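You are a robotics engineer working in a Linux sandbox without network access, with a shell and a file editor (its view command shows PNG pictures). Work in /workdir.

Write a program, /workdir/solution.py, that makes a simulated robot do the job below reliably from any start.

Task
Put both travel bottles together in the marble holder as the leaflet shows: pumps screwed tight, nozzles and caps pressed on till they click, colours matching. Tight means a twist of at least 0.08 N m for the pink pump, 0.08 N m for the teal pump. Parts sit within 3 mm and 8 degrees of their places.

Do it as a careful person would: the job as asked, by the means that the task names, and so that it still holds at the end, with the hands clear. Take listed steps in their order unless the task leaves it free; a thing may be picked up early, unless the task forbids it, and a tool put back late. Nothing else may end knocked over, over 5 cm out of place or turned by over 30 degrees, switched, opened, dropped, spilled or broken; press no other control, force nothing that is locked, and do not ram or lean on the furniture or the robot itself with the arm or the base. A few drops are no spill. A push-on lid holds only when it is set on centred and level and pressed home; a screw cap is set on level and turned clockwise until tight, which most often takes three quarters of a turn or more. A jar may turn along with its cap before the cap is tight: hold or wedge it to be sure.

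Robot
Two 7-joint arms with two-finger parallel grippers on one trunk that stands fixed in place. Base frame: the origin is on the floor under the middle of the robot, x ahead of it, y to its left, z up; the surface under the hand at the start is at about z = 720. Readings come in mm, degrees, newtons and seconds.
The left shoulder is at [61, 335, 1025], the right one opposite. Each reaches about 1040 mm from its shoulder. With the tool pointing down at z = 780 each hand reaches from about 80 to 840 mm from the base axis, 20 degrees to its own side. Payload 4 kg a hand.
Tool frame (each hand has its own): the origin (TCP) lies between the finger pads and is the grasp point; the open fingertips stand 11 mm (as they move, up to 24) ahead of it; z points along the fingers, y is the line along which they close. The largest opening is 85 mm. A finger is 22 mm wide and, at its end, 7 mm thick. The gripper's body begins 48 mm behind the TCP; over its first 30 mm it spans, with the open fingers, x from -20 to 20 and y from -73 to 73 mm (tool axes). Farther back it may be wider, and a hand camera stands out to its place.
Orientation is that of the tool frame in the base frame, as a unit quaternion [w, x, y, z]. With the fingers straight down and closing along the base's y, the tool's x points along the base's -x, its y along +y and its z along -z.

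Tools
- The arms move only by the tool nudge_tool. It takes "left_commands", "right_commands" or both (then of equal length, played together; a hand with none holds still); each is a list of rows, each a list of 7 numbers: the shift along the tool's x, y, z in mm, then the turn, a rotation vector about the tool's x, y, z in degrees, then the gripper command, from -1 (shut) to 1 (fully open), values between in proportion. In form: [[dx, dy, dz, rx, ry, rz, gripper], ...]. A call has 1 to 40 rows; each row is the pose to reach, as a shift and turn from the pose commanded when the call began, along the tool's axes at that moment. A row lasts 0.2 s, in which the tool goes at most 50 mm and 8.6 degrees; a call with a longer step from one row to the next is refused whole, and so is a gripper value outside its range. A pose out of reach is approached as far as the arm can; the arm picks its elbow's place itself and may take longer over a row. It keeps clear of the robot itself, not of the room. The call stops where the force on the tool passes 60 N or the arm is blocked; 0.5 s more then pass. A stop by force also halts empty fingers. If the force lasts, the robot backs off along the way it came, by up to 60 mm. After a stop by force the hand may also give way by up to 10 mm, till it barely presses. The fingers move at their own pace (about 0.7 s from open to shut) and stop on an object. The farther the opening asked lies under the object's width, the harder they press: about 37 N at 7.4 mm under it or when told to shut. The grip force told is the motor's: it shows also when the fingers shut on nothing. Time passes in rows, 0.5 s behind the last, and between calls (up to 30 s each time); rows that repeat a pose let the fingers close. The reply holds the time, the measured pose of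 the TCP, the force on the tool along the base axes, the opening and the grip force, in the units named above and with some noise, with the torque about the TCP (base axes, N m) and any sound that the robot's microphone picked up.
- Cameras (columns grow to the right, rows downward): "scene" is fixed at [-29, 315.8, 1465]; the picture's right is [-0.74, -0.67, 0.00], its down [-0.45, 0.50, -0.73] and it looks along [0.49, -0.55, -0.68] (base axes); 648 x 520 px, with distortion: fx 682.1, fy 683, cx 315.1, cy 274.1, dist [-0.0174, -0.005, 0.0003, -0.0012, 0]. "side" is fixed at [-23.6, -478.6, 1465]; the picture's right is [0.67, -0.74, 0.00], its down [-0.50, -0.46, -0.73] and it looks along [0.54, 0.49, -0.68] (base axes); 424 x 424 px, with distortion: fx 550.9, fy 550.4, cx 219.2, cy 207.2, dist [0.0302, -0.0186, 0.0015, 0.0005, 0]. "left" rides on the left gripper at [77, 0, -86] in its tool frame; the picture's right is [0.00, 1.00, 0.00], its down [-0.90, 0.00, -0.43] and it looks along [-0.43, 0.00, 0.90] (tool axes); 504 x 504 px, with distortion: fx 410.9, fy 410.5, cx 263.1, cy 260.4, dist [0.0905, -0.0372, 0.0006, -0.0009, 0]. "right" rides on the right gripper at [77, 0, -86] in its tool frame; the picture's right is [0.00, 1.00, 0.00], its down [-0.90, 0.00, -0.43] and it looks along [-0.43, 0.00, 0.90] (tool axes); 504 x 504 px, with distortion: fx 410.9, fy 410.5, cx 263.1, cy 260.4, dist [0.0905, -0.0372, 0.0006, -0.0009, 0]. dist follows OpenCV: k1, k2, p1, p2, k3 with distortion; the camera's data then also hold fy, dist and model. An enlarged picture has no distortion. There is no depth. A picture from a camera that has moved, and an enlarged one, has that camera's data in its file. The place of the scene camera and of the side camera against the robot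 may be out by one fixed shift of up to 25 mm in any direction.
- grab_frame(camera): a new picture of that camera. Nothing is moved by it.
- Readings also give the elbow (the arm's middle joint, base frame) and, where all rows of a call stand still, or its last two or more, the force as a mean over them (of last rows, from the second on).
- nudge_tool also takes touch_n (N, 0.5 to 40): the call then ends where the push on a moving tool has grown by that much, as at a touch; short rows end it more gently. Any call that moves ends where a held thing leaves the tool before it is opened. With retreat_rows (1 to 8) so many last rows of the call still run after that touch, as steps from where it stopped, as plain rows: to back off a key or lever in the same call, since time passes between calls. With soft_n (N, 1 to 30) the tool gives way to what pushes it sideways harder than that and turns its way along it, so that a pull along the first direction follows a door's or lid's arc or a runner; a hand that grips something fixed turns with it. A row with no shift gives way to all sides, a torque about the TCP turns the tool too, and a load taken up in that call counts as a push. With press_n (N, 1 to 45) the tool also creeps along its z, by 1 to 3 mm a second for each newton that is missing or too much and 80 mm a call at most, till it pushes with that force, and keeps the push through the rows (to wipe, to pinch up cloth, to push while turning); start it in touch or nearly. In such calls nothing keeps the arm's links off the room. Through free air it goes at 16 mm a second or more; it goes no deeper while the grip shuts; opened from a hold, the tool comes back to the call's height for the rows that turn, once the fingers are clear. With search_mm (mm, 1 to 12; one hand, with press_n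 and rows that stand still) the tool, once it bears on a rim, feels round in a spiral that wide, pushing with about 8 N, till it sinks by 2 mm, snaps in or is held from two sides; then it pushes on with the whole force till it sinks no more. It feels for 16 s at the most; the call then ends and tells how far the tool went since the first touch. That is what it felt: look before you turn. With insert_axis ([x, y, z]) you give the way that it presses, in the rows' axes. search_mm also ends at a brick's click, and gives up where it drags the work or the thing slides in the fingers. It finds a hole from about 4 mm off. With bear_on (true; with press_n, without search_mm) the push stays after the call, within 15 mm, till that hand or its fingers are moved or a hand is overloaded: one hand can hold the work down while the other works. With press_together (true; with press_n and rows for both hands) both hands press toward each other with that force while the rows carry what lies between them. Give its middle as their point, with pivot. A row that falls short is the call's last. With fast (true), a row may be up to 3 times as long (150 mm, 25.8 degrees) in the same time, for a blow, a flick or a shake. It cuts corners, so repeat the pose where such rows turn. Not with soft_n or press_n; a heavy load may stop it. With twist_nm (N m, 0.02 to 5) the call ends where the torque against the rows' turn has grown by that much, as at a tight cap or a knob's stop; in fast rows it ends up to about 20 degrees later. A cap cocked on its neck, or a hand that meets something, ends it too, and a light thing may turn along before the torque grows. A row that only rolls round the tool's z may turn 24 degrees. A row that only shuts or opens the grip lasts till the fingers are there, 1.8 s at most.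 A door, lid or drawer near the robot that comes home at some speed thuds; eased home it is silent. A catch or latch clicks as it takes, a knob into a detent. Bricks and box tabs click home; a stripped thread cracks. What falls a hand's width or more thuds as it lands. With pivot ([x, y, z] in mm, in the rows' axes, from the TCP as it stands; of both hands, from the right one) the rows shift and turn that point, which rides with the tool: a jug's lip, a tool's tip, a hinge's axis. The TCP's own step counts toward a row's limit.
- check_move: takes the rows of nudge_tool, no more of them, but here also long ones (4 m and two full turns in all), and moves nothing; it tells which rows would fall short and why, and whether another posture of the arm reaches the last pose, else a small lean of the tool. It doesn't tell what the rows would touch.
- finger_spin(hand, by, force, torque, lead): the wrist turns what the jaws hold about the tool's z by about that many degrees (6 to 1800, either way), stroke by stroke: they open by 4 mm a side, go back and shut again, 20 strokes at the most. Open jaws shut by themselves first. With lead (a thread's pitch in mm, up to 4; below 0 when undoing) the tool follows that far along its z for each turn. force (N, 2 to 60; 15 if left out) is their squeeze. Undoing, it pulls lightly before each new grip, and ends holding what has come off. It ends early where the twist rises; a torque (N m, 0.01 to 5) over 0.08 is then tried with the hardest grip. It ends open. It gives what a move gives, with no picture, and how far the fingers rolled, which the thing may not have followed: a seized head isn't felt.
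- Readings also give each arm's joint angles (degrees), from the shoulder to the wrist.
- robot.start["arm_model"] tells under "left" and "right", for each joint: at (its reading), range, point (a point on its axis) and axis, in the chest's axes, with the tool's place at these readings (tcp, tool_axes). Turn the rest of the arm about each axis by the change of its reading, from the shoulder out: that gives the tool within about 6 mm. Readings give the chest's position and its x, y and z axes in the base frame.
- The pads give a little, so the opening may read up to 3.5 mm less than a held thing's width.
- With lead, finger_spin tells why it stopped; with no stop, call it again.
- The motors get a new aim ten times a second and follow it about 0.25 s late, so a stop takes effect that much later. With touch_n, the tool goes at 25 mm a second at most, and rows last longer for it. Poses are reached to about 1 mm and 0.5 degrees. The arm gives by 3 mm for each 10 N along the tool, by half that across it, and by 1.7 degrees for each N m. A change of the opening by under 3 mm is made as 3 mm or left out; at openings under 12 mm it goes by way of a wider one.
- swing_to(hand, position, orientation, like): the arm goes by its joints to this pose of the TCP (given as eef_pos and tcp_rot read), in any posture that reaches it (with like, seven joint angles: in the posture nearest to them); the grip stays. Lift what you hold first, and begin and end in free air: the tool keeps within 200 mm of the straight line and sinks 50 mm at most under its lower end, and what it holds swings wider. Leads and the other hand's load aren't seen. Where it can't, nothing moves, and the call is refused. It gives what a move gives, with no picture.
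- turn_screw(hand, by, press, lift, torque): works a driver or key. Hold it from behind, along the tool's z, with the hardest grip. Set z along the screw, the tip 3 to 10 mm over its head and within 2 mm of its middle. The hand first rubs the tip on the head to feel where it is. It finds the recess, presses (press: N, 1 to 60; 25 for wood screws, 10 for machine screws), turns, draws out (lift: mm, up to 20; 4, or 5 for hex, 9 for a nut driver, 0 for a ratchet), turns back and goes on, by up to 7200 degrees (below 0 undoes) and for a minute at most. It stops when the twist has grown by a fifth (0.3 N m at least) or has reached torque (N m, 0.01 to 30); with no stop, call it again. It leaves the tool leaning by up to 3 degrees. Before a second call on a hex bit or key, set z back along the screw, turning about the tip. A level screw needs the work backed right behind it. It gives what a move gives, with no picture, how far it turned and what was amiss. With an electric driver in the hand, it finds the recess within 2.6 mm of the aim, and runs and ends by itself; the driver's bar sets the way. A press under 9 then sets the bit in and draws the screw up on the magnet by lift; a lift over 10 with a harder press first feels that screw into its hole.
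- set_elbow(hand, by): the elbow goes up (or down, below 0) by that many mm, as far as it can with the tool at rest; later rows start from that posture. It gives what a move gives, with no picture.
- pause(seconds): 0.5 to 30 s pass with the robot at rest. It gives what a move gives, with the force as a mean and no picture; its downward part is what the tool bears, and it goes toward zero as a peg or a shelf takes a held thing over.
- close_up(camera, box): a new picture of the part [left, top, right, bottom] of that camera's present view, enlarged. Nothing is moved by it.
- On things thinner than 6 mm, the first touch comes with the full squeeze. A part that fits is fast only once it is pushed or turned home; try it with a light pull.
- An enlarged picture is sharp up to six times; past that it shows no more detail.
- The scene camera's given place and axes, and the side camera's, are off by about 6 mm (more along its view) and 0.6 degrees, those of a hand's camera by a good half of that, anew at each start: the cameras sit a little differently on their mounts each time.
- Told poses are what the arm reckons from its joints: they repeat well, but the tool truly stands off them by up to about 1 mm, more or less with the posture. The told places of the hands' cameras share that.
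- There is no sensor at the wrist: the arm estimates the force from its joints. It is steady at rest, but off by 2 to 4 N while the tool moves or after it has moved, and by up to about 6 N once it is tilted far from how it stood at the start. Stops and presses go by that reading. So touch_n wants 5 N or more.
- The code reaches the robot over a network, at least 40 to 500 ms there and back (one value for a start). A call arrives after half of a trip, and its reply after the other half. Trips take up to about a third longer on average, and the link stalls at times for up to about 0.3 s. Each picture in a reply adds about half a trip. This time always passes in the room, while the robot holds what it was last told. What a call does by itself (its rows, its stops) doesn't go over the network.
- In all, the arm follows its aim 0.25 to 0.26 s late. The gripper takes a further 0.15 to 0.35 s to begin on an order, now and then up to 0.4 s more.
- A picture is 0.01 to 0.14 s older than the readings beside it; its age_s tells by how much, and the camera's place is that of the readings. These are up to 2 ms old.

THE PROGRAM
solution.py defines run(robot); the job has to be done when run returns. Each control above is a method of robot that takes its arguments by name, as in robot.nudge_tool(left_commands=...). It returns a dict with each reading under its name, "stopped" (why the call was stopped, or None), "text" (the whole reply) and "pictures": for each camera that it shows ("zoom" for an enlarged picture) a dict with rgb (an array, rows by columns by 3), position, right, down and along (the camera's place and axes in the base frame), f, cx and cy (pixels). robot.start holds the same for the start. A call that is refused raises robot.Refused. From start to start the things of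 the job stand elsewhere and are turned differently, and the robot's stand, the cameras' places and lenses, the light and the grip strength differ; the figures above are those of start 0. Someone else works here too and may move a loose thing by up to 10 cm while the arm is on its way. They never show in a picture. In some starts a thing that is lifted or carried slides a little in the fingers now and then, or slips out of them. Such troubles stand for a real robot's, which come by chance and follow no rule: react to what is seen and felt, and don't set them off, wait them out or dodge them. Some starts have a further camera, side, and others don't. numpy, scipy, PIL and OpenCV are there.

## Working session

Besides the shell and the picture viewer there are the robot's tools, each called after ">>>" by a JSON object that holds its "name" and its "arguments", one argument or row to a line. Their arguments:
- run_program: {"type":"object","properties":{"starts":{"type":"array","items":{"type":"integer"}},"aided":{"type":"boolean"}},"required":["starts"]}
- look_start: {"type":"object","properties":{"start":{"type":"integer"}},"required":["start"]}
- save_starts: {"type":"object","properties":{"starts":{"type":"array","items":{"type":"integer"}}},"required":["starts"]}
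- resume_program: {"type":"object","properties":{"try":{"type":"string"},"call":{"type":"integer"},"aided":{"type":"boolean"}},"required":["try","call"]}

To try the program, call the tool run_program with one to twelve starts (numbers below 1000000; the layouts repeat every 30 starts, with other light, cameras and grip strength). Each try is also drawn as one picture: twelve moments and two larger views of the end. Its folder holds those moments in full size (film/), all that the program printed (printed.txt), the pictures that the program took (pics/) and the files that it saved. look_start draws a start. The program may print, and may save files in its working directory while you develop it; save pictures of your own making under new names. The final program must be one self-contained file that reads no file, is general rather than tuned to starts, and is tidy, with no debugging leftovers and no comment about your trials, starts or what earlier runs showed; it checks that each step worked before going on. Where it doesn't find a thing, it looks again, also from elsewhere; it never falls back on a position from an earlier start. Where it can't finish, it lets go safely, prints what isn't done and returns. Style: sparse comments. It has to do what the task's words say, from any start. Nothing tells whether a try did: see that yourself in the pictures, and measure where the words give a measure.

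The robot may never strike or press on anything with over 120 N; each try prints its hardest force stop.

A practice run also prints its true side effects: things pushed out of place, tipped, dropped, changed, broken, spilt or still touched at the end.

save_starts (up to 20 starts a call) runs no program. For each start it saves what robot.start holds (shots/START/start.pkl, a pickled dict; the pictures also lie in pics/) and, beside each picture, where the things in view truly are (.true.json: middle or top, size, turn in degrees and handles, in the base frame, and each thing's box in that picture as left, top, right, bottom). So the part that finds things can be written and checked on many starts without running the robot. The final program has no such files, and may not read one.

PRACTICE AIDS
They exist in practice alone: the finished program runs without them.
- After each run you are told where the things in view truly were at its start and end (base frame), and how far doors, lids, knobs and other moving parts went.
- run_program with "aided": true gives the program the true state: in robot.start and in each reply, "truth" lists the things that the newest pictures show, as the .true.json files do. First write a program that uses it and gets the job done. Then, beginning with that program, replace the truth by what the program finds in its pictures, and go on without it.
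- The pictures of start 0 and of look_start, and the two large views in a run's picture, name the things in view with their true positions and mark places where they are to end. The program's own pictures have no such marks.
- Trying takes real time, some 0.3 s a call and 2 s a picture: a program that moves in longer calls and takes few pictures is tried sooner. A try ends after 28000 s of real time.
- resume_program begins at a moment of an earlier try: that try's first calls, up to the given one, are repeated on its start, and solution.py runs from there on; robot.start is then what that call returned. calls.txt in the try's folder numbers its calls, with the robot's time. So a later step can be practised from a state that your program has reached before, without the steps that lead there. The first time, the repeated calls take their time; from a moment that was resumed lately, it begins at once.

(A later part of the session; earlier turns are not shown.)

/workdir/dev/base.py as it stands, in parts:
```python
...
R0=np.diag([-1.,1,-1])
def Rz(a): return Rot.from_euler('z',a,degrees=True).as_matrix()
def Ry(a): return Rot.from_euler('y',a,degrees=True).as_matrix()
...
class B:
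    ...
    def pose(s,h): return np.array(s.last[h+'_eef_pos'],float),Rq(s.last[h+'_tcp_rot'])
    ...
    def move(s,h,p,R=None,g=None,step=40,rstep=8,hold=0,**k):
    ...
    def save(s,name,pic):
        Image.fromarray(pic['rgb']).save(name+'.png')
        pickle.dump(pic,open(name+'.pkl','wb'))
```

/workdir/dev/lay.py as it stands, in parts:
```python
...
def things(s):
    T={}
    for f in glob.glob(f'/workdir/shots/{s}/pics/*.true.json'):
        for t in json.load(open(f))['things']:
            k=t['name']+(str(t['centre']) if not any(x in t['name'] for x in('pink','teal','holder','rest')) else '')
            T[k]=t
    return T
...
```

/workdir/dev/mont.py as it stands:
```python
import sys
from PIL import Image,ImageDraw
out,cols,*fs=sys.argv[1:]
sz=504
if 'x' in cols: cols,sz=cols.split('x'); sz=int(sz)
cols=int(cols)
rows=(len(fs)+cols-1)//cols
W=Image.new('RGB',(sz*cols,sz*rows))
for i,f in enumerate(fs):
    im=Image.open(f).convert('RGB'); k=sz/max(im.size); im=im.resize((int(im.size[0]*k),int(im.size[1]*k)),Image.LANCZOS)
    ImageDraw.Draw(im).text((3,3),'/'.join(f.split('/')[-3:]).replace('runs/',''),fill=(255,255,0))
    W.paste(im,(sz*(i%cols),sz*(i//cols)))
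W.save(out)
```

View /workdir/dev/a.png

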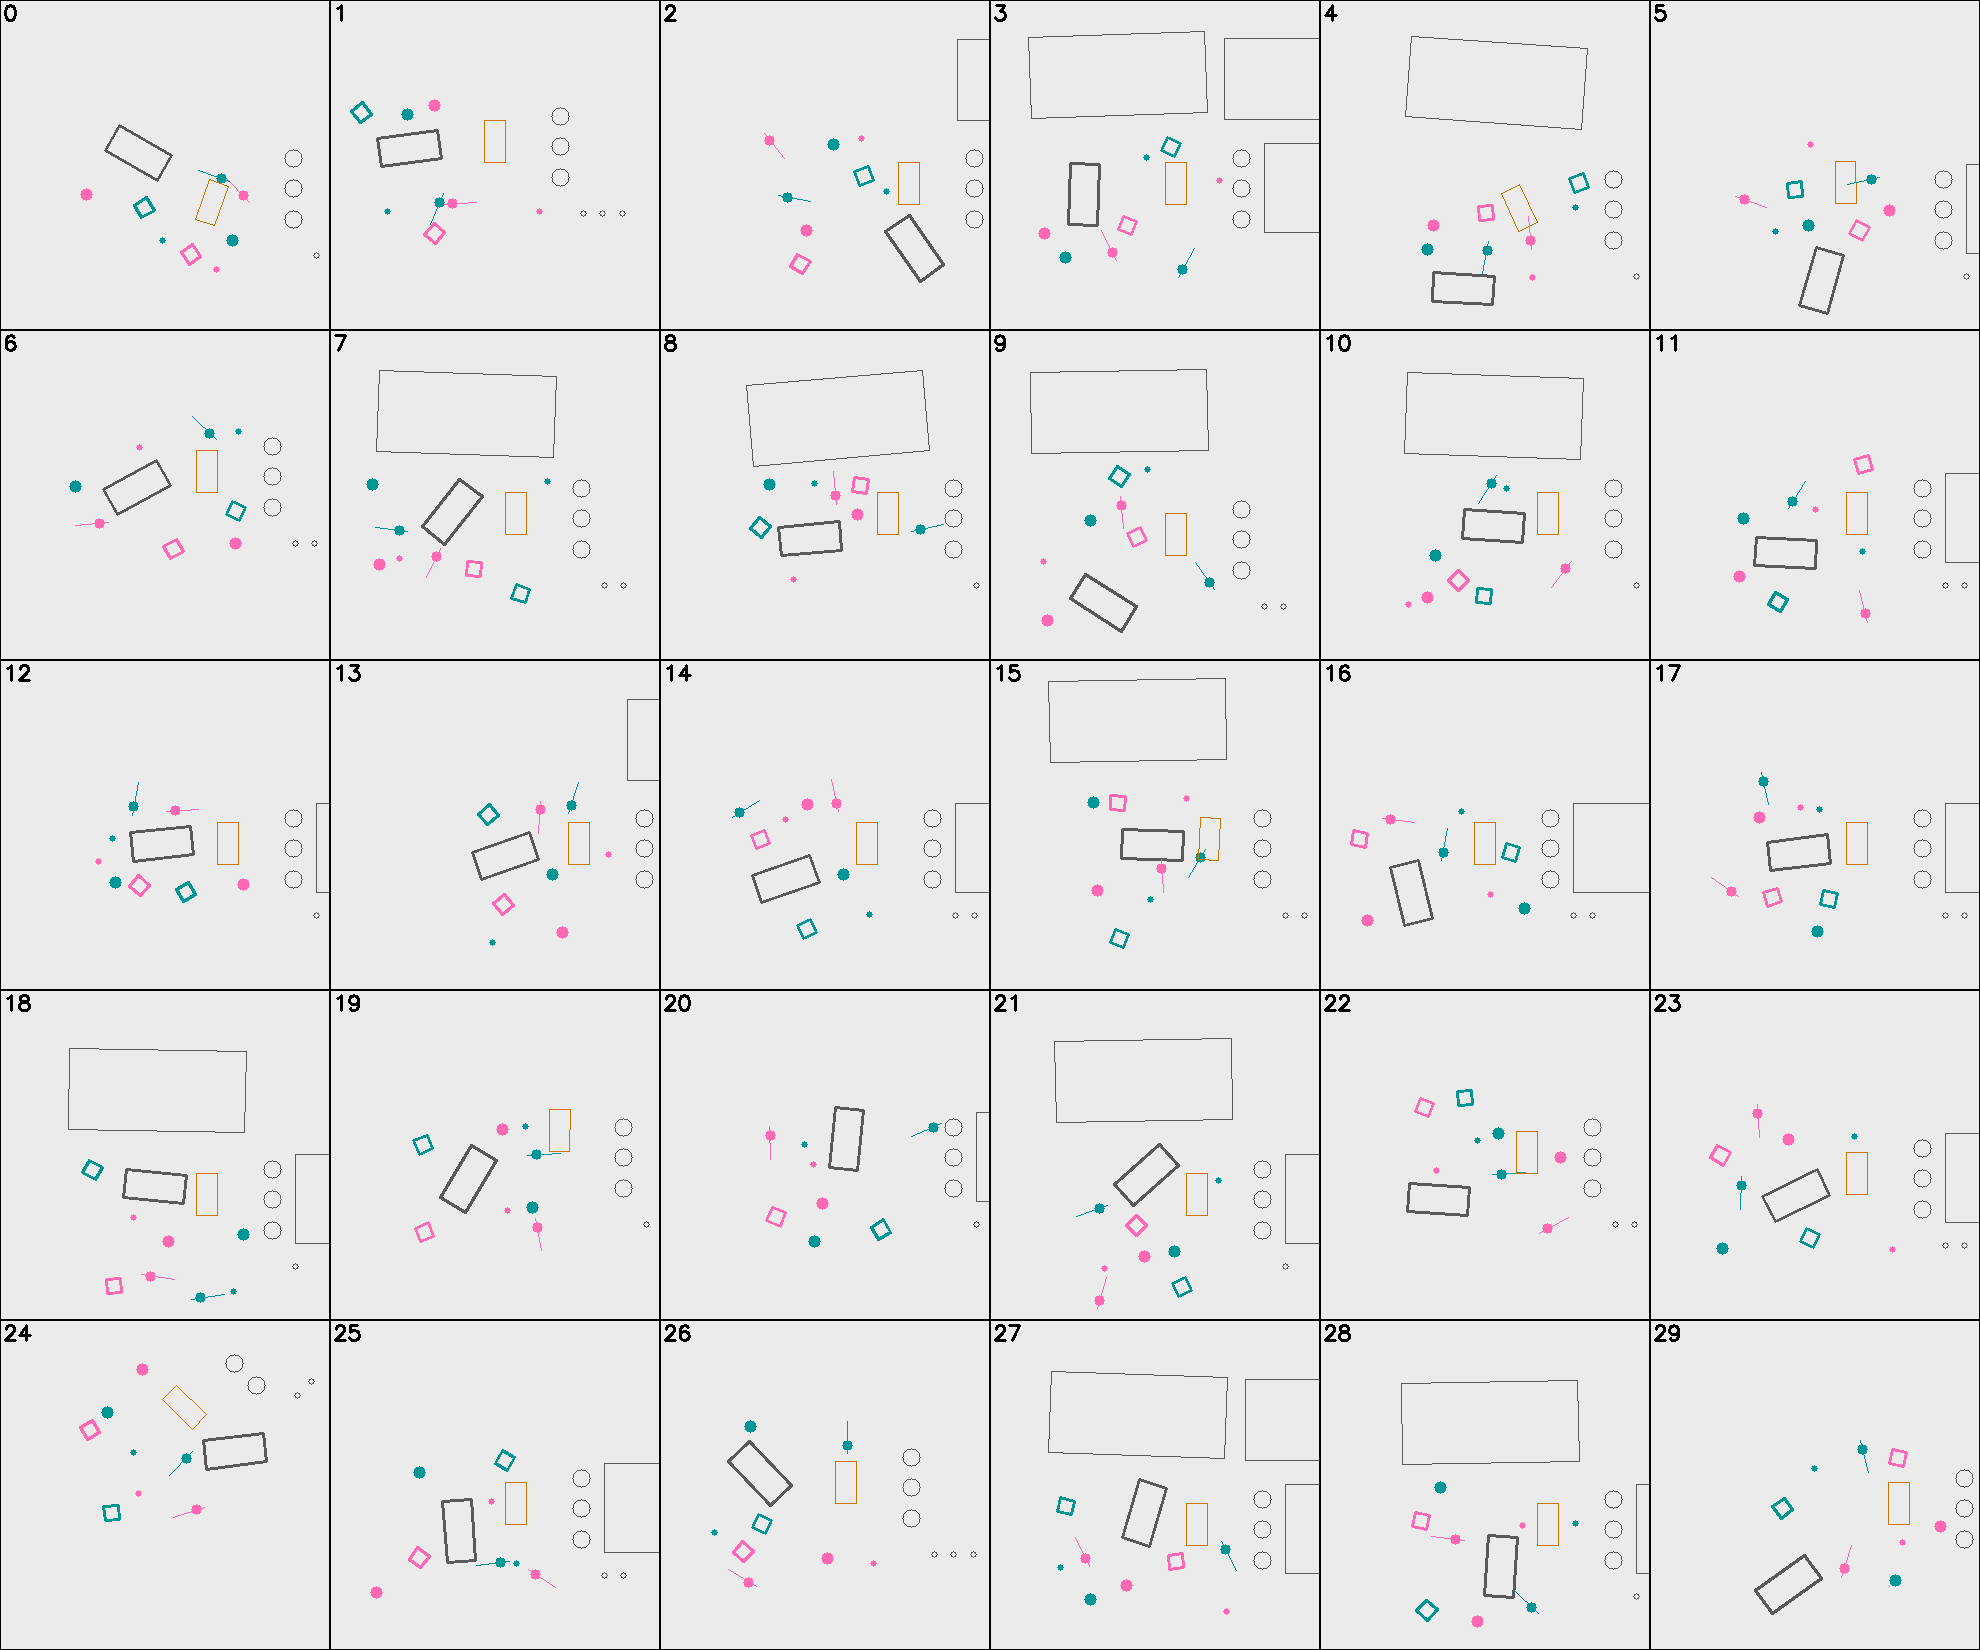

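```bash
cd /workdir; cat > dev/k.py <<'E'
import pickle,numpy as np,sys
sys.path.insert(0,'dev')
from lay import things
for s in range(30):
    d=pickle.load(open(f'shots/{s}/start.pkl','rb'))
    A=d['arm_model']; L=np.array(A['left']['point']);Rr=np.array(A['right']['point'])
    far=[]
    for t in things(s).values():
        if any(x in t['name'] for x in('pink','teal','holder')):
            c=np.array(t['centre'][:2]); dl=np.linalg.norm(c-[60,330]);dr=np.linalg.norm(c-[60,-330])
            if t['name'].endswith('holder') or max(dl,dr)>720: far.append(f"{t['name'].split()[0][0]}{t['name'].split()[-1][:3]}:{dl:.0f}/{dr:.0f}")
    p=d['pictures']
    print(s,L[0],Rr[0],np.round([np.linalg.norm(L[3]-L[1]),np.linalg.norm(L[5]-L[3]),np.linalg.norm(A['left']['tcp']-L[5])]),p['left']['f'],p['left']['rgb'].shape[:2],p['right']['f'],p['scene']['position'],' '.join(far))
for s in (0,5,24):
    d=pickle.load(open(f'shots/{s}/start.pkl','rb'))
    from scipy.spatial.transform import Rotation as Rot
    for h in('left','right'):
        q=d[h+'_tcp_rot'];R=Rot.from_quat([*q[1:],q[0]]).as_matrix();p=d['pictures'][h]
        print(s,h,R.T@(p['position']-d[h+'_eef_pos']),R.T@p['right'],R.T@p['along'],p['cx'],p['cy'],p['dist'],d[h+'_joint angles'])
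E
python3 dev/k.py; python3 dev/mont.py dev/a.png 3x600 shots/24/pics/000_scene.png shots/24/pics/000_left.png shots/24/pics/000_side.png shots/20/pics/000_scene.png shots/20/pics/000_right.png shots/20/pics/000_side.png
```

```text
0 [  60.   330.  -128.4] [  60.  -330.  -128.4] [421. 314. 310.] 410.9 (504, 504) 410.9 [ -29.   315.8 1465. ] mhol:613/638
1 [  60.   330.  -128.4] [  60.  -330.  -128.4] [421. 314. 310.] 410.9 (504, 504) 410.9 [ 862.1  477.1 1561.7] mhol:567/733 tbot:629/873 pcap:682/777 tcap:645/798
2 [  60.   330.  -128.4] [  60.  -330.  -128.4] [421. 314. 310.] 410.9 (504, 504) 410.9 [ 122.4 -631.3 1440.7] mhol:659/314 pnoz:728/601
3 [  60.   330.  -128.4] [  60.  -330.  -128.4] [421. 314. 310.] 410.9 (504, 504) 410.9 [ 133.   638.  1318.5] mhol:477/631
4 [  60.   330.  -128.4] [  60.  -330.  -128.4] [421. 314. 310.] 410.9 (504, 504) 410.9 [  10.4  358.9 1502.6] mhol:380/400 tbot:751/465
5 [  60.   330.  -128.4] [  60.  -330.  -128.4] [421. 314. 310.] 410.9 (504, 504) 410.9 [ 722.3 -605.3 1298.3] mhol:448/356
6 [  60.   330.  -128.4] [  60.  -330.  -128.4] [421. 314. 310.] 410.9 (504, 504) 410.9 [ 894.2  435.9 1341.6] mhol:602/630 tpum:808/690 tnoz:851/664 tcap:547/727
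7 [  60.   330.  -128.4] [  60.  -330.  -128.4] [421. 314. 310.] 410.9 (504, 504) 410.9 [ 725.9 -411.3 1424.3] mhol:535/607 tnoz:729/559 tcap:534/785
8 [  60.   330.  -128.4] [  60.  -330.  -128.4] [421. 314. 310.] 410.9 (504, 504) 410.9 [ 213.4  551.8 1343.7] mhol:521/515 tpum:746/426
9 [  60.   330.  -128.4] [  60.  -330.  -128.4] [421. 314. 310.] 410.9 (504, 504) 410.9 [ 277.7 -524.4 1443.3] mhol:349/480
10 [  60.   330.  -128.4] [  60.  -330.  -128.4] [421. 314. 310.] 410.9 (504, 504) 410.9 [  15.7 -390.3 1520.9] mhol:580/507
11 [  60.   330.  -128.4] [  60.  -330.  -128.4] [421. 314. 310.] 410.9 (504, 504) 410.9 [ 119.6 -914.2 1574.6] mhol:472/513 pbot:754/602
12 [  60.   330.  -128.4] [  60.  -330.  -128.4] [421. 314. 310.] 410.9 (504, 504) 410.9 [  89.4  282.7 1536.6] mhol:584/546
13 [  60.   330.  -128.4] [  60.  -330.  -128.4] [421. 314. 310.] 410.9 (504, 504) 410.9 [  62.2 -728.3 1284. ] mhol:583/504 pnoz:772/432 tpum:795/576
14 [  60.   330.  -128.4] [  60.  -330.  -128.4] [421. 314. 310.] 410.9 (504, 504) 410.9 [  45.3  448.5 1509.3] mhol:465/535 tpum:571/722
15 [  60.   330.  -128.4] [  60.  -330.  -128.4] [421. 314. 310.] 410.9 (504, 504) 410.9 [ -22.7  344.2 1519.6] mhol:583/543 pnoz:721/606
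16 [  60.   330.  -128.4] [  60.  -330.  -128.4] [421. 315. 310.] 410.9 (504, 504) 410.9 [  -4.2 -392.  1415. ] mhol:393/577 pbot:475/754
17 [  60.   330.  -128.4] [  60.  -330.  -128.4] [421. 314. 310.] 410.9 (504, 504) 410.9 [ 429.   606.9 1368.5] mhol:549/546
18 [  60.   330.  -128.4] [  60.  -330.  -128.4] [421. 314. 310.] 410.9 (504, 504) 410.9 [ 182.1 -743.  1321.3] mhol:551/530
19 [  60.   330.  -128.4] [  60.  -330.  -128.4] [421. 314. 310.] 410.9 (504, 504) 410.9 [  93.7  352.8 1469.9] mhol:541/569 tnoz:721/610
20 [  60.   330.  -128.4] [  60.  -330.  -128.4] [421. 314. 310.] 410.9 (504, 504) 410.9 [  54.8  295.3 1486. ] mhol:686/591 tpum:830/564
21 [  60.   330.  -128.4] [  60.  -330.  -128.4] [421. 314. 310.] 410.9 (504, 504) 410.9 [   5.8 -965.8 1477.6] mhol:573/551
22 [  60.   330.  -128.4] [  60.  -330.  -128.4] [421. 314. 310.] 410.9 (504, 504) 410.9 [  62.9 -883.6 1433.6] mhol:474/564 pbot:656/754 tbot:715/722 pcap:742/510
23 [  60.   330.  -128.4] [  60.  -330.  -128.4] [421. 314. 310.] 410.9 (504, 504) 410.9 [  73.2  470.3 1517. ] mhol:520/526 ppum:630/722
24 [  60.   330.  -128.4] [  60.  -330.  -128.4] [421. 314. 310.] 410.9 (504, 504) 410.9 [ 648.1 -624.5 1450.9] mhol:793/596 pbot:662/789 pcap:840/851 tcap:715/800
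25 [  60.   330.  -128.4] [  60.  -330.  -128.4] [421. 314. 310.] 410.9 (504, 504) 410.9 [ 460.9  625.8 1349.3] mhol:485/543
26 [  60.   330.  -128.4] [  60.  -330.  -128.4] [421. 314. 310.] 410.9 (504, 504) 410.9 [ 357.   655.7 1390.7] mhol:572/692 tpum:748/660 tcap:670/794
27 [  60.   330.  -128.4] [  60.  -330.  -128.4] [421. 314. 310.] 410.9 (504, 504) 410.9 [ 275.6 -727.  1314.1] mhol:556/538
28 [  60.   330.  -128.4] [  60.  -330.  -128.4] [421. 314. 310.] 410.9 (504, 504) 410.9 [   7.4  386.1 1482.1] mhol:512/399
29 [  60.   330.  -128.4] [  60.  -330.  -128.4] [421. 314. 310.] 410.9 (504, 504) 410.9 [ 276.5 -764.2 1396.5] mhol:406/442 pbot:803/574 pcap:781/405 tpum:751/596
0 left [ 76.000448     0.14799955 -85.3       ] [-0.0012     1.0000044  0.0017   ] [-0.43020494 -0.0020396   0.9027    ] 263.1 260.4 [ 0.0905 -0.0372  0.0006 -0.0009  0.    ] [14.3, 22.1, -24.5, 80.2, 9.1, 79.7, 141.1]
0 right [ 77.72908874  -0.15562909 -85.45562909] [-1.79858880e-03  1.00000560e+00  7.05598589e-04] [-0.43069967 -0.0014368   0.9024632 ] 263.1 260.4 [ 0.0905 -0.0372  0.0006 -0.0009  0.    ] [-51.6, 37.0, -91.7, 92.1, 37.0, 89.3, 138.9]
5 left [ 76.67144683   0.5        -85.64682855] [1.29859740e-03 1.00000000e+00 7.02598597e-04] [-4.29207343e-01 -1.00000000e-04  9.03243393e-01] 263.1 260.4 [ 0.0905 -0.0372  0.0006 -0.0009  0.    ] [-6.4, 29.4, -35.1, 88.2, 17.6, 68.1, 148.1]
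5 right [ 77.42908994  -0.35502909 -85.25502909] [3.00202800e-04 1.00000140e+00 1.01399797e-04] [-4.27793685e-01  5.73936852e-05  9.03957394e-01] 263.1 260.4 [ 0.0905 -0.0372  0.0006 -0.0009  0.    ] [-39.5, 39.8, -82.9, 92.4, 39.8, 83.6, 133.3]
24 left [ 76.7   0.7 -85.5] [0.0013 1.     0.0011] [-4.301e-01 -4.000e-04  9.028e-01] 263.1 260.4 [ 0.0905 -0.0372  0.0006 -0.0009  0.    ] [9.2, 20.2, -28.8, 79.4, 9.7, 82.8, 142.3]
24 right [ 78.33024254  -0.23024254 -84.95746049] [5.98998802e-04 1.00000100e+00 4.98802002e-04] [-4.29394738e-01 -2.05261989e-04  9.03061989e-01] 263.1 260.4 [ 0.0905 -0.0372  0.0006 -0.0009  0.    ] [-23.8, 35.3, -65.0, 85.7, 32.2, 79.3, 137.0]
```

View /workdir/dev/a.png

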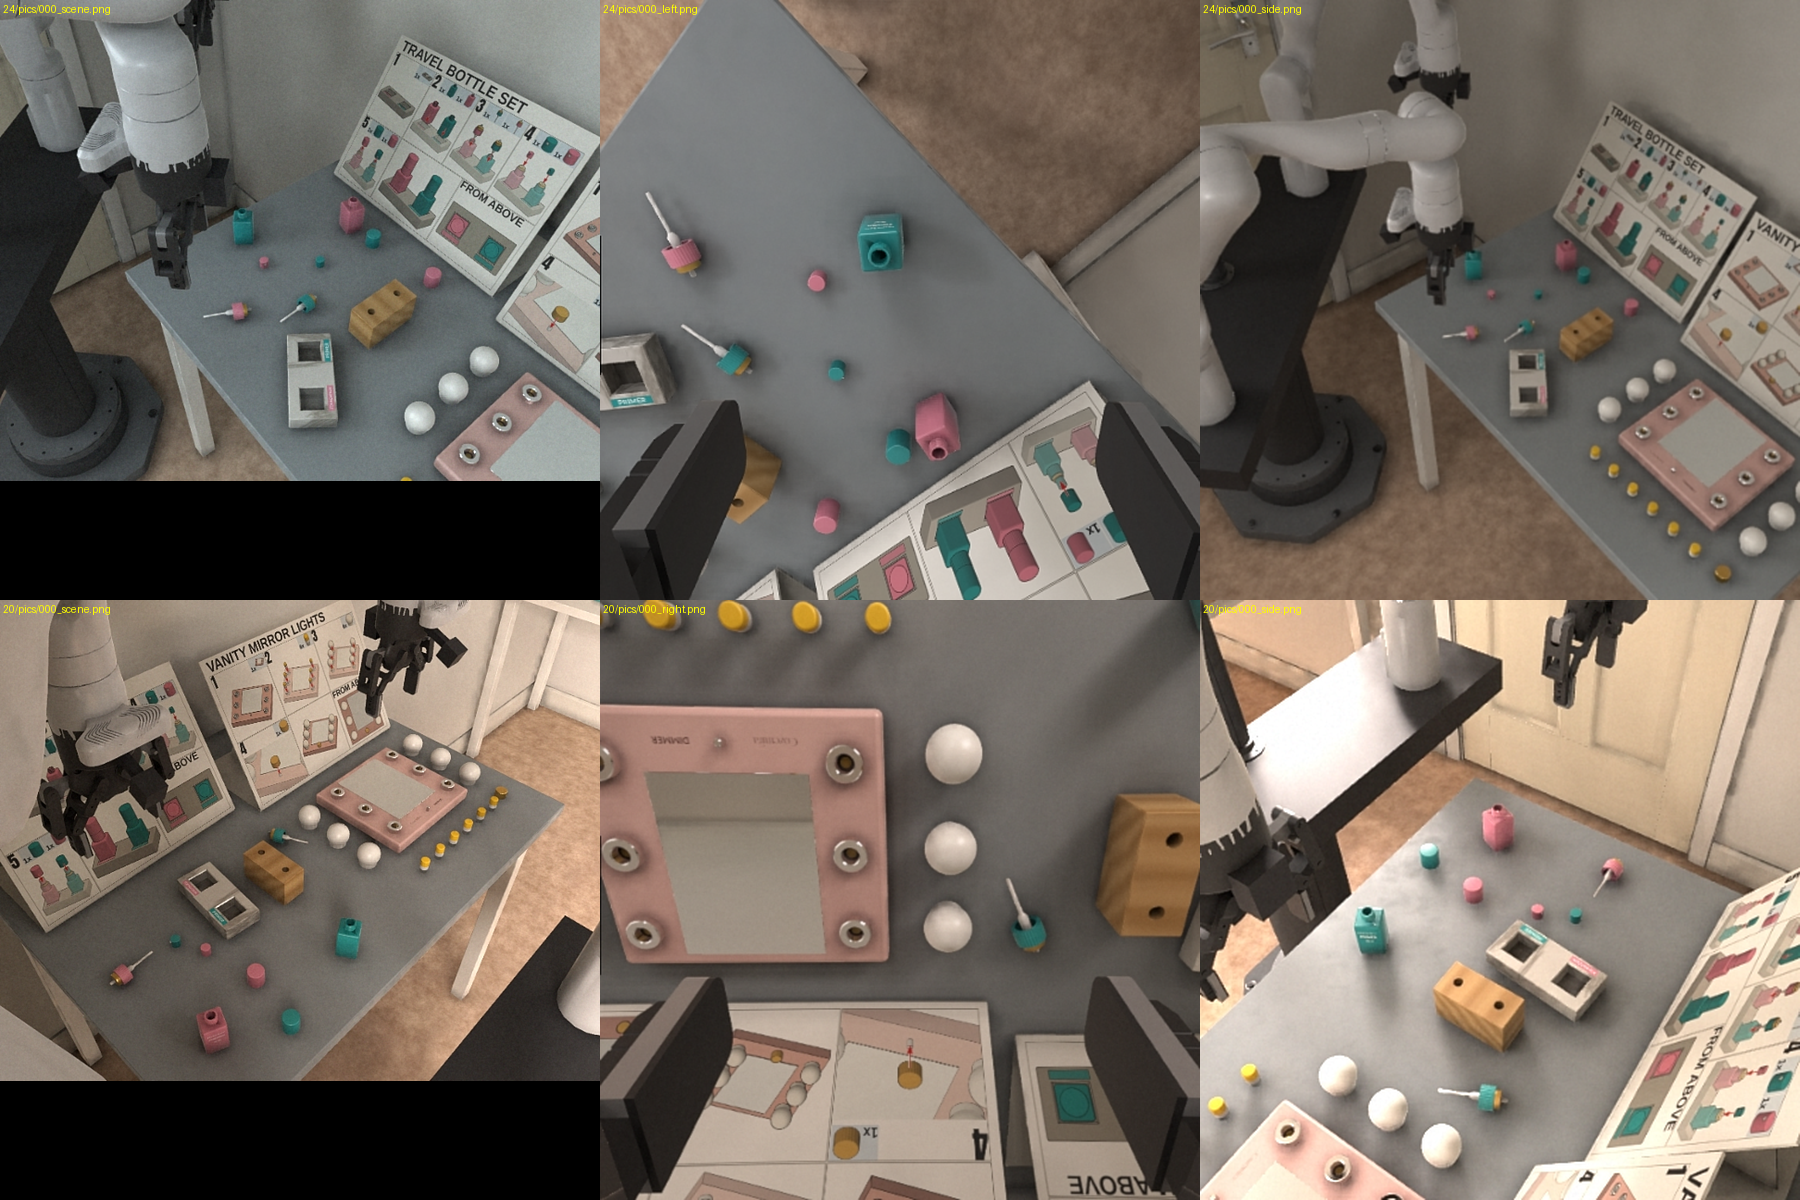

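```bash
cd /workdir; cat >> dev/base.py <<'E'
    def look(s,h,P,R,d=200,zoom=(0,),tag='',half=40):
        P=np.array(P,float)
        s.move(h,P-R@(np.array([77,0,-86.])+d*np.array([-.43,0,.903])),R,hold=2)
        s.snap(h,zoom,tag,P)
    def snap(s,h,zoom=(0,),tag='',P=None):
        for z in zoom:
            if z==0:
                r=s.r.grab_frame(camera=h); pic=r['pictures'][h]; s.full=pic
            else:
                u,v=263,260
                if P is not None and hasattr(s,'full'):
                    f=s.full; q=np.array(P)-f['position']; u=f['cx']+f['f']*(q@f['right'])/(q@f['along']); v=f['cy']+f['f']*(q@f['down'])/(q@f['along'])
                w=252/z; u=np.clip(u,w,504-w); v=np.clip(v,w,504-w)
                r=s.r.close_up(camera=h,box=[int(u-w),int(v-w),int(u+w),int(v+w)]); pic=r['pictures']['zoom']
            pic=dict(pic); pic['hand']=h; pic['tcp']=s.pose(h); pic['truth']=r.get('truth'); pic['tag']=tag; pic['w']=s.last[h+'_grip_width']
            s.save(f'{s.n:03d}_{tag}_{z}',pic); s.n+=1
E
cat dev/base.py > solution.py; cat >> solution.py <<'E'
def run(robot):
    b=B(robot); h='left'
    r=robot.check_move(left_commands=[[0,0,100,0,0,0,1],[0,0,100,0,0,-90,1],[-500,0,100,0,0,0,1]]); print(r)
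    b.move('right',[400,-400,1050],R0)
    H=[493,129,747]
    for yaw,tilt in((0,0),(-90,0),(-90,25),(-180,0),(-180,-25),(-90,-20)):
        b.look(h,H,Rz(yaw)@Ry(tilt)@R0,230,(0,1.6),f'holder{yaw}_{tilt}')
    for yaw,tilt in((-90,0),(0,25),(0,-35)):
        b.look(h,[419,25,765],Rz(yaw)@Ry(tilt)@R0,220,(0,3),f'bottle{yaw}_{tilt}')
    for yaw,tilt in((0,-30),(0,25),(-90,25),(-90,-10)):
        b.look(h,[371,70,734],Rz(yaw)@Ry(tilt)@R0,230,(0,3),f'pump{yaw}_{tilt}')
    for yaw,tilt in((-90,0),(0,25),(0,-35)):
        b.look(h,[400,222,734],Rz(yaw)@Ry(tilt)@R0,210,(0,5),f'cap{yaw}_{tilt}')
    for yaw,tilt in((0,0),(-90,0),(-90,-30)):
        b.look(h,[580,-20,727],Rz(yaw)@Ry(tilt)@R0,210,(0,6),f'noz{yaw}_{tilt}')
    b.move(h,[520,-20,980],Ry(-25)@R0)
    b.snap(h,(0,),'leaf'); b.snap(h,(3,),'leaf',[800,-110,900])
E
```

```text
(no output)
```

>>> {"name": "run_program", "arguments": {
  "starts": [3]
}}

```text
start 3: the program ran to its end; ended at 53 s after 62 calls; force stops 0; side effects: none; picture: runs/004_start3/film.png
truly, at the start (base frame, mm): marble bottle holder middle [493.0, 129.0, 734.0], turned 178.0 degrees; pink travel bottle middle [419.0, 25.0, 755.0], turned -21.0 degrees; teal travel bottle middle [606.0, -78.0, 755.0], turned -27.0 degrees; pink pump middle [371.0, 70.0, 734.0], turned -63.0 degrees; pink nozzle middle [527.0, -193.0, 727.0], turned -68.0 degrees; pink bottle cap middle [400.0, 222.0, 733.0], turned -135.0 degrees; teal pump middle [329.0, -115.0, 734.0], turned -119.0 degrees; teal nozzle middle [580.0, -20.0, 727.0], turned 69.0 degrees; teal bottle cap middle [342.0, 173.0, 733.0], turned 101.0 degrees; opal globe middle [506.0, -247.0, 741.0], turned -180.0 degrees; opal globe middle [579.0,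 -247.0, 741.0], turned -180.0 degrees; opal globe middle [433.0, -247.0, 741.0], turned -180.0 degrees; vanity mirror middle [508.0, -415.0, 738.0], turned -90.0 degrees; pump rest middle [518.0, -90.0, 749.0], turned -90.0 degrees; leaflet middle [767.0, -415.0, 853.0], turned -90.0 degrees; leaflet middle [777.0, 48.0, 853.0], turned -88.0 degrees
truly, at the end (base frame, mm): marble bottle holder middle [493.0, 129.0, 734.0], turned 178.0 degrees; pink travel bottle middle [419.0, 25.0, 755.0], turned -21.0 degrees; teal travel bottle middle [606.0, -78.0, 755.0], turned -27.0 degrees; pink pump middle [371.0, 70.0, 734.0], turned -63.0 degrees; pink nozzle middle [527.0, -193.0, 727.0], turned -68.0 degrees; pink bottle cap middle [400.0, 222.0, 733.0], turned -135.0 degrees; teal pump middle [329.0, -115.0, 734.0], turned -119.0 degrees; teal nozzle middle [580.0, -20.0, 727.0], turned 69.0 degrees; teal bottle cap middle [342.0, 173.0, 733.0], turned 101.0 degrees; pump rest middle [518.0, -90.0, 749.0], turned -90.0 degrees; leaflet middle [777.0, 48.0, 853.0], turned -88.0 degrees; led module middle [348.0, -394.0, 735.0], turned -180.0 degrees; led module middle [348.0, -441.0, 735.0], turned -180.0 degrees; led module middle [348.0, -347.0, 735.0], turned -180.0 degrees; opal globe middle [506.0, -247.0, 741.0], turned -180.0 degrees; led module middle [348.0, -488.0, 735.0], turned -180.0 degrees
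4, 175.1] stop None []
move t 11.1 pos [487.4, 142.6, 868.3] F [-1.3, -2.8, 0.2] M [0.37, -0.31, 0.03] w 85.2 gf 0.0 J [-8.9, 88.4, -114.5, 94.8, 86.3, 117.4, 175.6] stop None []
move t 12.4 pos [486.1, 145.2, 868.0] F [-1.2, -2.0, -1.1] M [0.31, -0.24, 0.05] w 85.2 gf 0.0 J [-9.9, 88.7, -115.0, 95.7, 86.1, 116.8, 175.5] stop None []
move t 14.6 pos [419.5, 42.6, 877.5] F [-1.2, -0.4, 0.6] M [0.07, -0.21, 0.19] w 85.2 gf 0.1 J [-0.2, 77.7, -102.9, 96.5, 76.0, 101.4, 170.7] stop None []
move t 18.5 pos [450.2, 25.6, 875.3] F [0.4, -1.8, 0.0] M [0.24, -0.01, -0.05] w 85.2 gf 0.2 J [3.2, 75.8, -86.3, 65.1, 51.8, 101.3, 109.0] stop None []
move t 21.6 pos [340.1, 24.4, 846.5] F [-0.1, -2.3, 0.4] M [0.31, -0.25, 0.08] w 85.2 gf 0.1 J [29.4, 48.9, -63.3, 127.3, 88.4, 76.5, 31.8] stop None []
move t 23.4 pos [291.4, 70.3, 828.2] F [-0.7, -4.3, -0.3] M [0.57, -0.25, 0.29] w 85.2 gf 0.1 J [29.2, 48.1, -65.8, 137.0, 86.8, 72.9, 22.4] stop None []
move t 26.5 pos [402.6, 69.4, 853.8] F [-0.1, -1.2, -1.4] M [0.19, 0.03, -0.07] w 85.2 gf 0.0 J [-4.8, 74.3, -84.4, 82.0, 49.1, 93.0, 104.1] stop None []
move t 30.4 pos [370.5, 38.7, 852.9] F [0.7, -0.1, -1.4] M [0.24, 0.08, 0.05] w 85.2 gf 0.0 J [18.8, 71.2, -81.1, 86.2, 65.3, 107.4, 167.5] stop None []
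move t 32.8 pos [371.2, 112.3, 850.4] F [-1.3, -3.4, 2.4] M [0.59, -0.4, 0.2] w 85.2 gf 0.1 J [-18.9, 75.4, -101.1, 119.4, 74.2, 82.3, 167.6] stop None []
move t 35.1 pos [400.3, 235.9, 837.3] F [-1.1, -1.9, -0.5] M [0.27, -0.39, 0.0] w 85.2 gf 0.1 J [-27.6, 86.3, -109.9, 119.7, 76.7, 105.2, 175.6] stop None []
move t 39.0 pos [431.8, 221.6, 834.0] F [-1.2, -1.1, -2.4] M [0.26, -0.04, 0.07] w 85.2 gf 0.1 J [-23.7, 76.1, -85.2, 89.0, 53.4, 96.8, 115.1] stop None []
move t 41.6 pos [355.5, 221.6, 817.7] F [-1.7, -2.3, -0.7] M [0.44, -0.39, 0.11] w 85.2 gf 0.1 J [-20.9, 58.9, -85.9, 144.8, 91.7, 73.4, 54.2] stop None []
move t 44.9 pos [566.3, -20.5, 831.1] F [-1.4, -2.9, 0.3] M [0.22, -0.27, 0.15] w 85.2 gf 0.0 J [9.3, 74.4, -79.6, 62.5, 71.6, 88.2, 109.8] stop None []
move t 48.2 pos [576.2, -9.9, 830.4] F [-1.2, -2.1, -1.1] M [0.43, -0.34, 0.17] w 85.2 gf 0.0 J [8.5, 84.9, -100.8, 61.8, 90.3, 101.7, 175.4] stop None []
move t 49.5 pos [576.4, -7.8, 829.6] F [-0.1, -0.7, -1.6] M [0.23, -0.16, 0.15] w 85.2 gf 0.0 J [7.8, 85.0, -100.9, 62.9, 90.3, 101.2, 175.5] stop None []
move t 52.4 pos [520.1, -19.5, 980.5] F [-0.7, 0.2, -1.0] M [-0.04, -0.27, -0.24] w 85.2 gf 0.1 J [8.1, 63.2, -95.4, 86.6, 88.9, 98.8, 85.6] stop None []
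```

```bash
cd /workdir; R=runs/004_start3; head -9 $R/printed.txt | cut -c1-900; python3 dev/mont.py dev/a.png 5x380 $(ls $R/*.png | grep -v '_0.png' | grep -v film)
```

```text
{'stopped': None, 'text': 'left hand would fall short: row 3 (row 3: joint 4 at its end (1 is at the shoulder); short by 261.0 mm and 47.0 degrees; no clear posture reaches the last pose from here)', 'left hand would fall short': 'row 3 (row 3: joint 4 at its end (1 is at the shoulder); short by 261.0 mm and 47.0 degrees; no clear posture reaches the last pose from here)', 'pictures': {}}
move t 1.6 pos [399.6, -399.7, 1050.1] F [0.4, 0.8, -0.5] M [-0.04, 0.09, -0.08] w 85.2 gf 0.0 J [-68.0, 16.6, -71.3, 98.2, 16.1, 76.5, 173.8] stop None []
move t 3.6 pos [470.8, 128.6, 868.6] F [0.4, -2.2, -1.9] M [0.47, 0.15, 0.1] w 85.2 gf 0.0 J [-0.7, 38.7, -41.9, 98.3, 30.7, 55.0, 126.8] stop None []
move t 7.4 pos [490.2, 149.0, 869.2] F [-0.2, -2.8, -1.0] M [0.51, -0.21, 0.12] w 85.2 gf 0.1 J [-11.0, 90.3, -117.5, 96.1, 87.2, 117.4, 175.5] stop None []
move t 8.7 pos [488.3, 141.7, 868.3] F [-0.9, -1.0, 1.1] M [0.04, -0.22, 0.24] w 85.2 gf 0.0 J [-8.7, 88.4, -114.5, 94.4, 86.5, 117.4, 175.3] stop None []
move t 9.9 pos [487.7, 141.6, 868.4] F [0.3, -1.7, -0.2] M [0.24, 0.08, 0.22] w 85.2 gf 0.0 J [-8.8, 88.4, -114.5, 94.6, 86.4, 117.4, 175.1] stop None []
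move t 11.1 pos [487.4, 142.6, 868.3] F [-1.3, -2.8, 0.2] M [0.37, -0.31, 0.03] w 85.2 gf 0.0 J [-8.9, 88.4, -114.5, 94.8, 86.3, 117.4, 175.6] stop None []
move t 12.4 pos [486.1, 145.2, 868.0] F [-1.2, -2.0, -1.1] M [0.31, -0.24, 0.05] w 85.2 gf 0.0 J [-9.9, 88.7, -115.0, 95.7, 86.1, 116.8, 175.5] stop None []
move t 14.6 pos [419.5, 42.6, 877.5] F [-1.2, -0.4, 0.6] M [0.07, -0.21, 0.19] w 85.2 gf 0.1 J [-0.2, 77.7, -102.9, 96.5, 76.0, 101.4, 170.7] stop None []
```

View /workdir/dev/a.png

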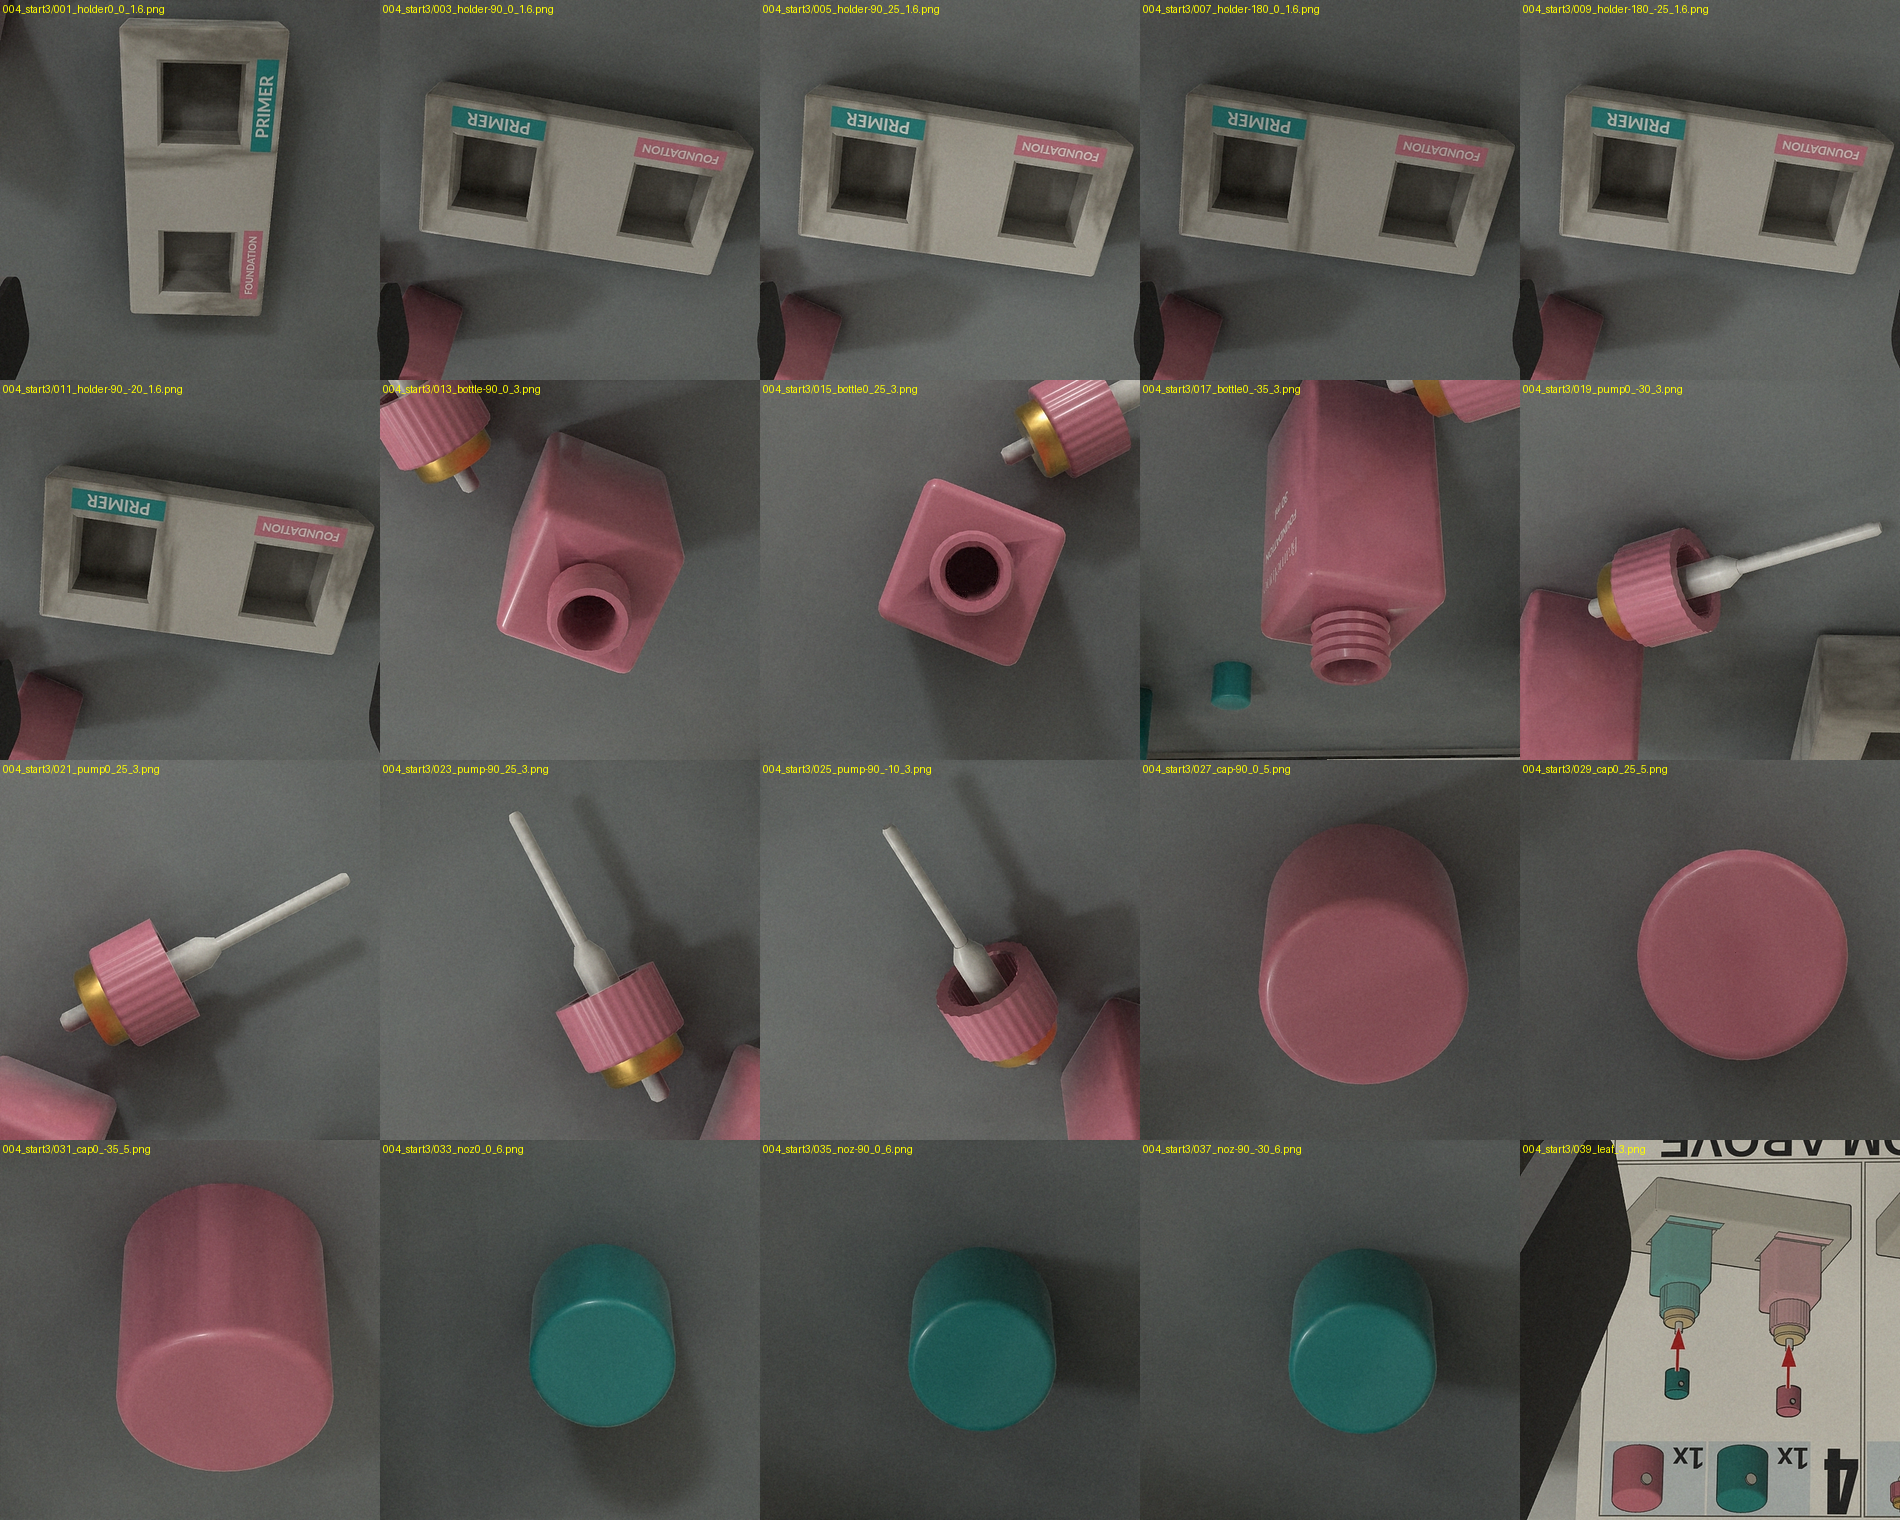

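```bash
cd /workdir; cat > dev/col.py <<'E'
import pickle,json,numpy as np,cv2
def chroma(rgb):
    x=np.log(cv2.GaussianBlur(rgb.astype(np.float32),(0,0),0.8)+10)
    a,b=x[...,0]-x[...,1],x[...,2]-x[...,1]
    m=(np.abs(a)<.25)&(np.abs(b)<.25)&(x[...,1]>4)
    return a,b,np.median(a[m]),np.median(b[m])
rows={}
for s in range(30):
    d=pickle.load(open(f'shots/{s}/start.pkl','rb'))
    o=[]
    for c in('left','right'):
        rgb=d['pictures'][c]['rgb']; a,b,a0,b0=chroma(rgb); o.append((round(float(a0),2),round(float(b0),2)))
        for t in json.load(open(f'shots/{s}/pics/000_{c}.true.json'))['things']:
            l,tp,r,bt=t['box']; n=t['name']
            if r-l<8 or bt-tp<8 or l<2 or tp<2 or r>501: continue
            if 'mirror' in n: u,v=r-8,(tp+bt)//2+20
            elif 'pump' in n and 'rest' not in n or 'leaf' in n: continue
            else: u,v=(l+r)//2,(tp+bt)//2
            if v>330: continue
            rows.setdefault(n,[]).append([np.median(a[v-2:v+3,u-2:u+3])-a0,np.median(b[v-2:v+3,u-2:u+3])-b0,np.median(rgb[v-2:v+3,u-2:u+3,1])])
    print(s,o,end='; ')
print()
for n,v in rows.items(): print(n,len(v),np.round(np.percentile(v,[0,10,50,90,100],axis=0).T,2).tolist())
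E
python3 dev/col.py; python3 dev/mont.py dev/a.png 6x320 $(for s in $(seq 0 29); do echo shots/$s/pics/000_left.png; done)
```

```text
Traceback (most recent call last):
  File "/workdir/dev/col.py", line 14, in <module>
    l,tp,r,bt=t['box']; n=t['name']
              ~^^^^^^^
KeyError: 'box'
```

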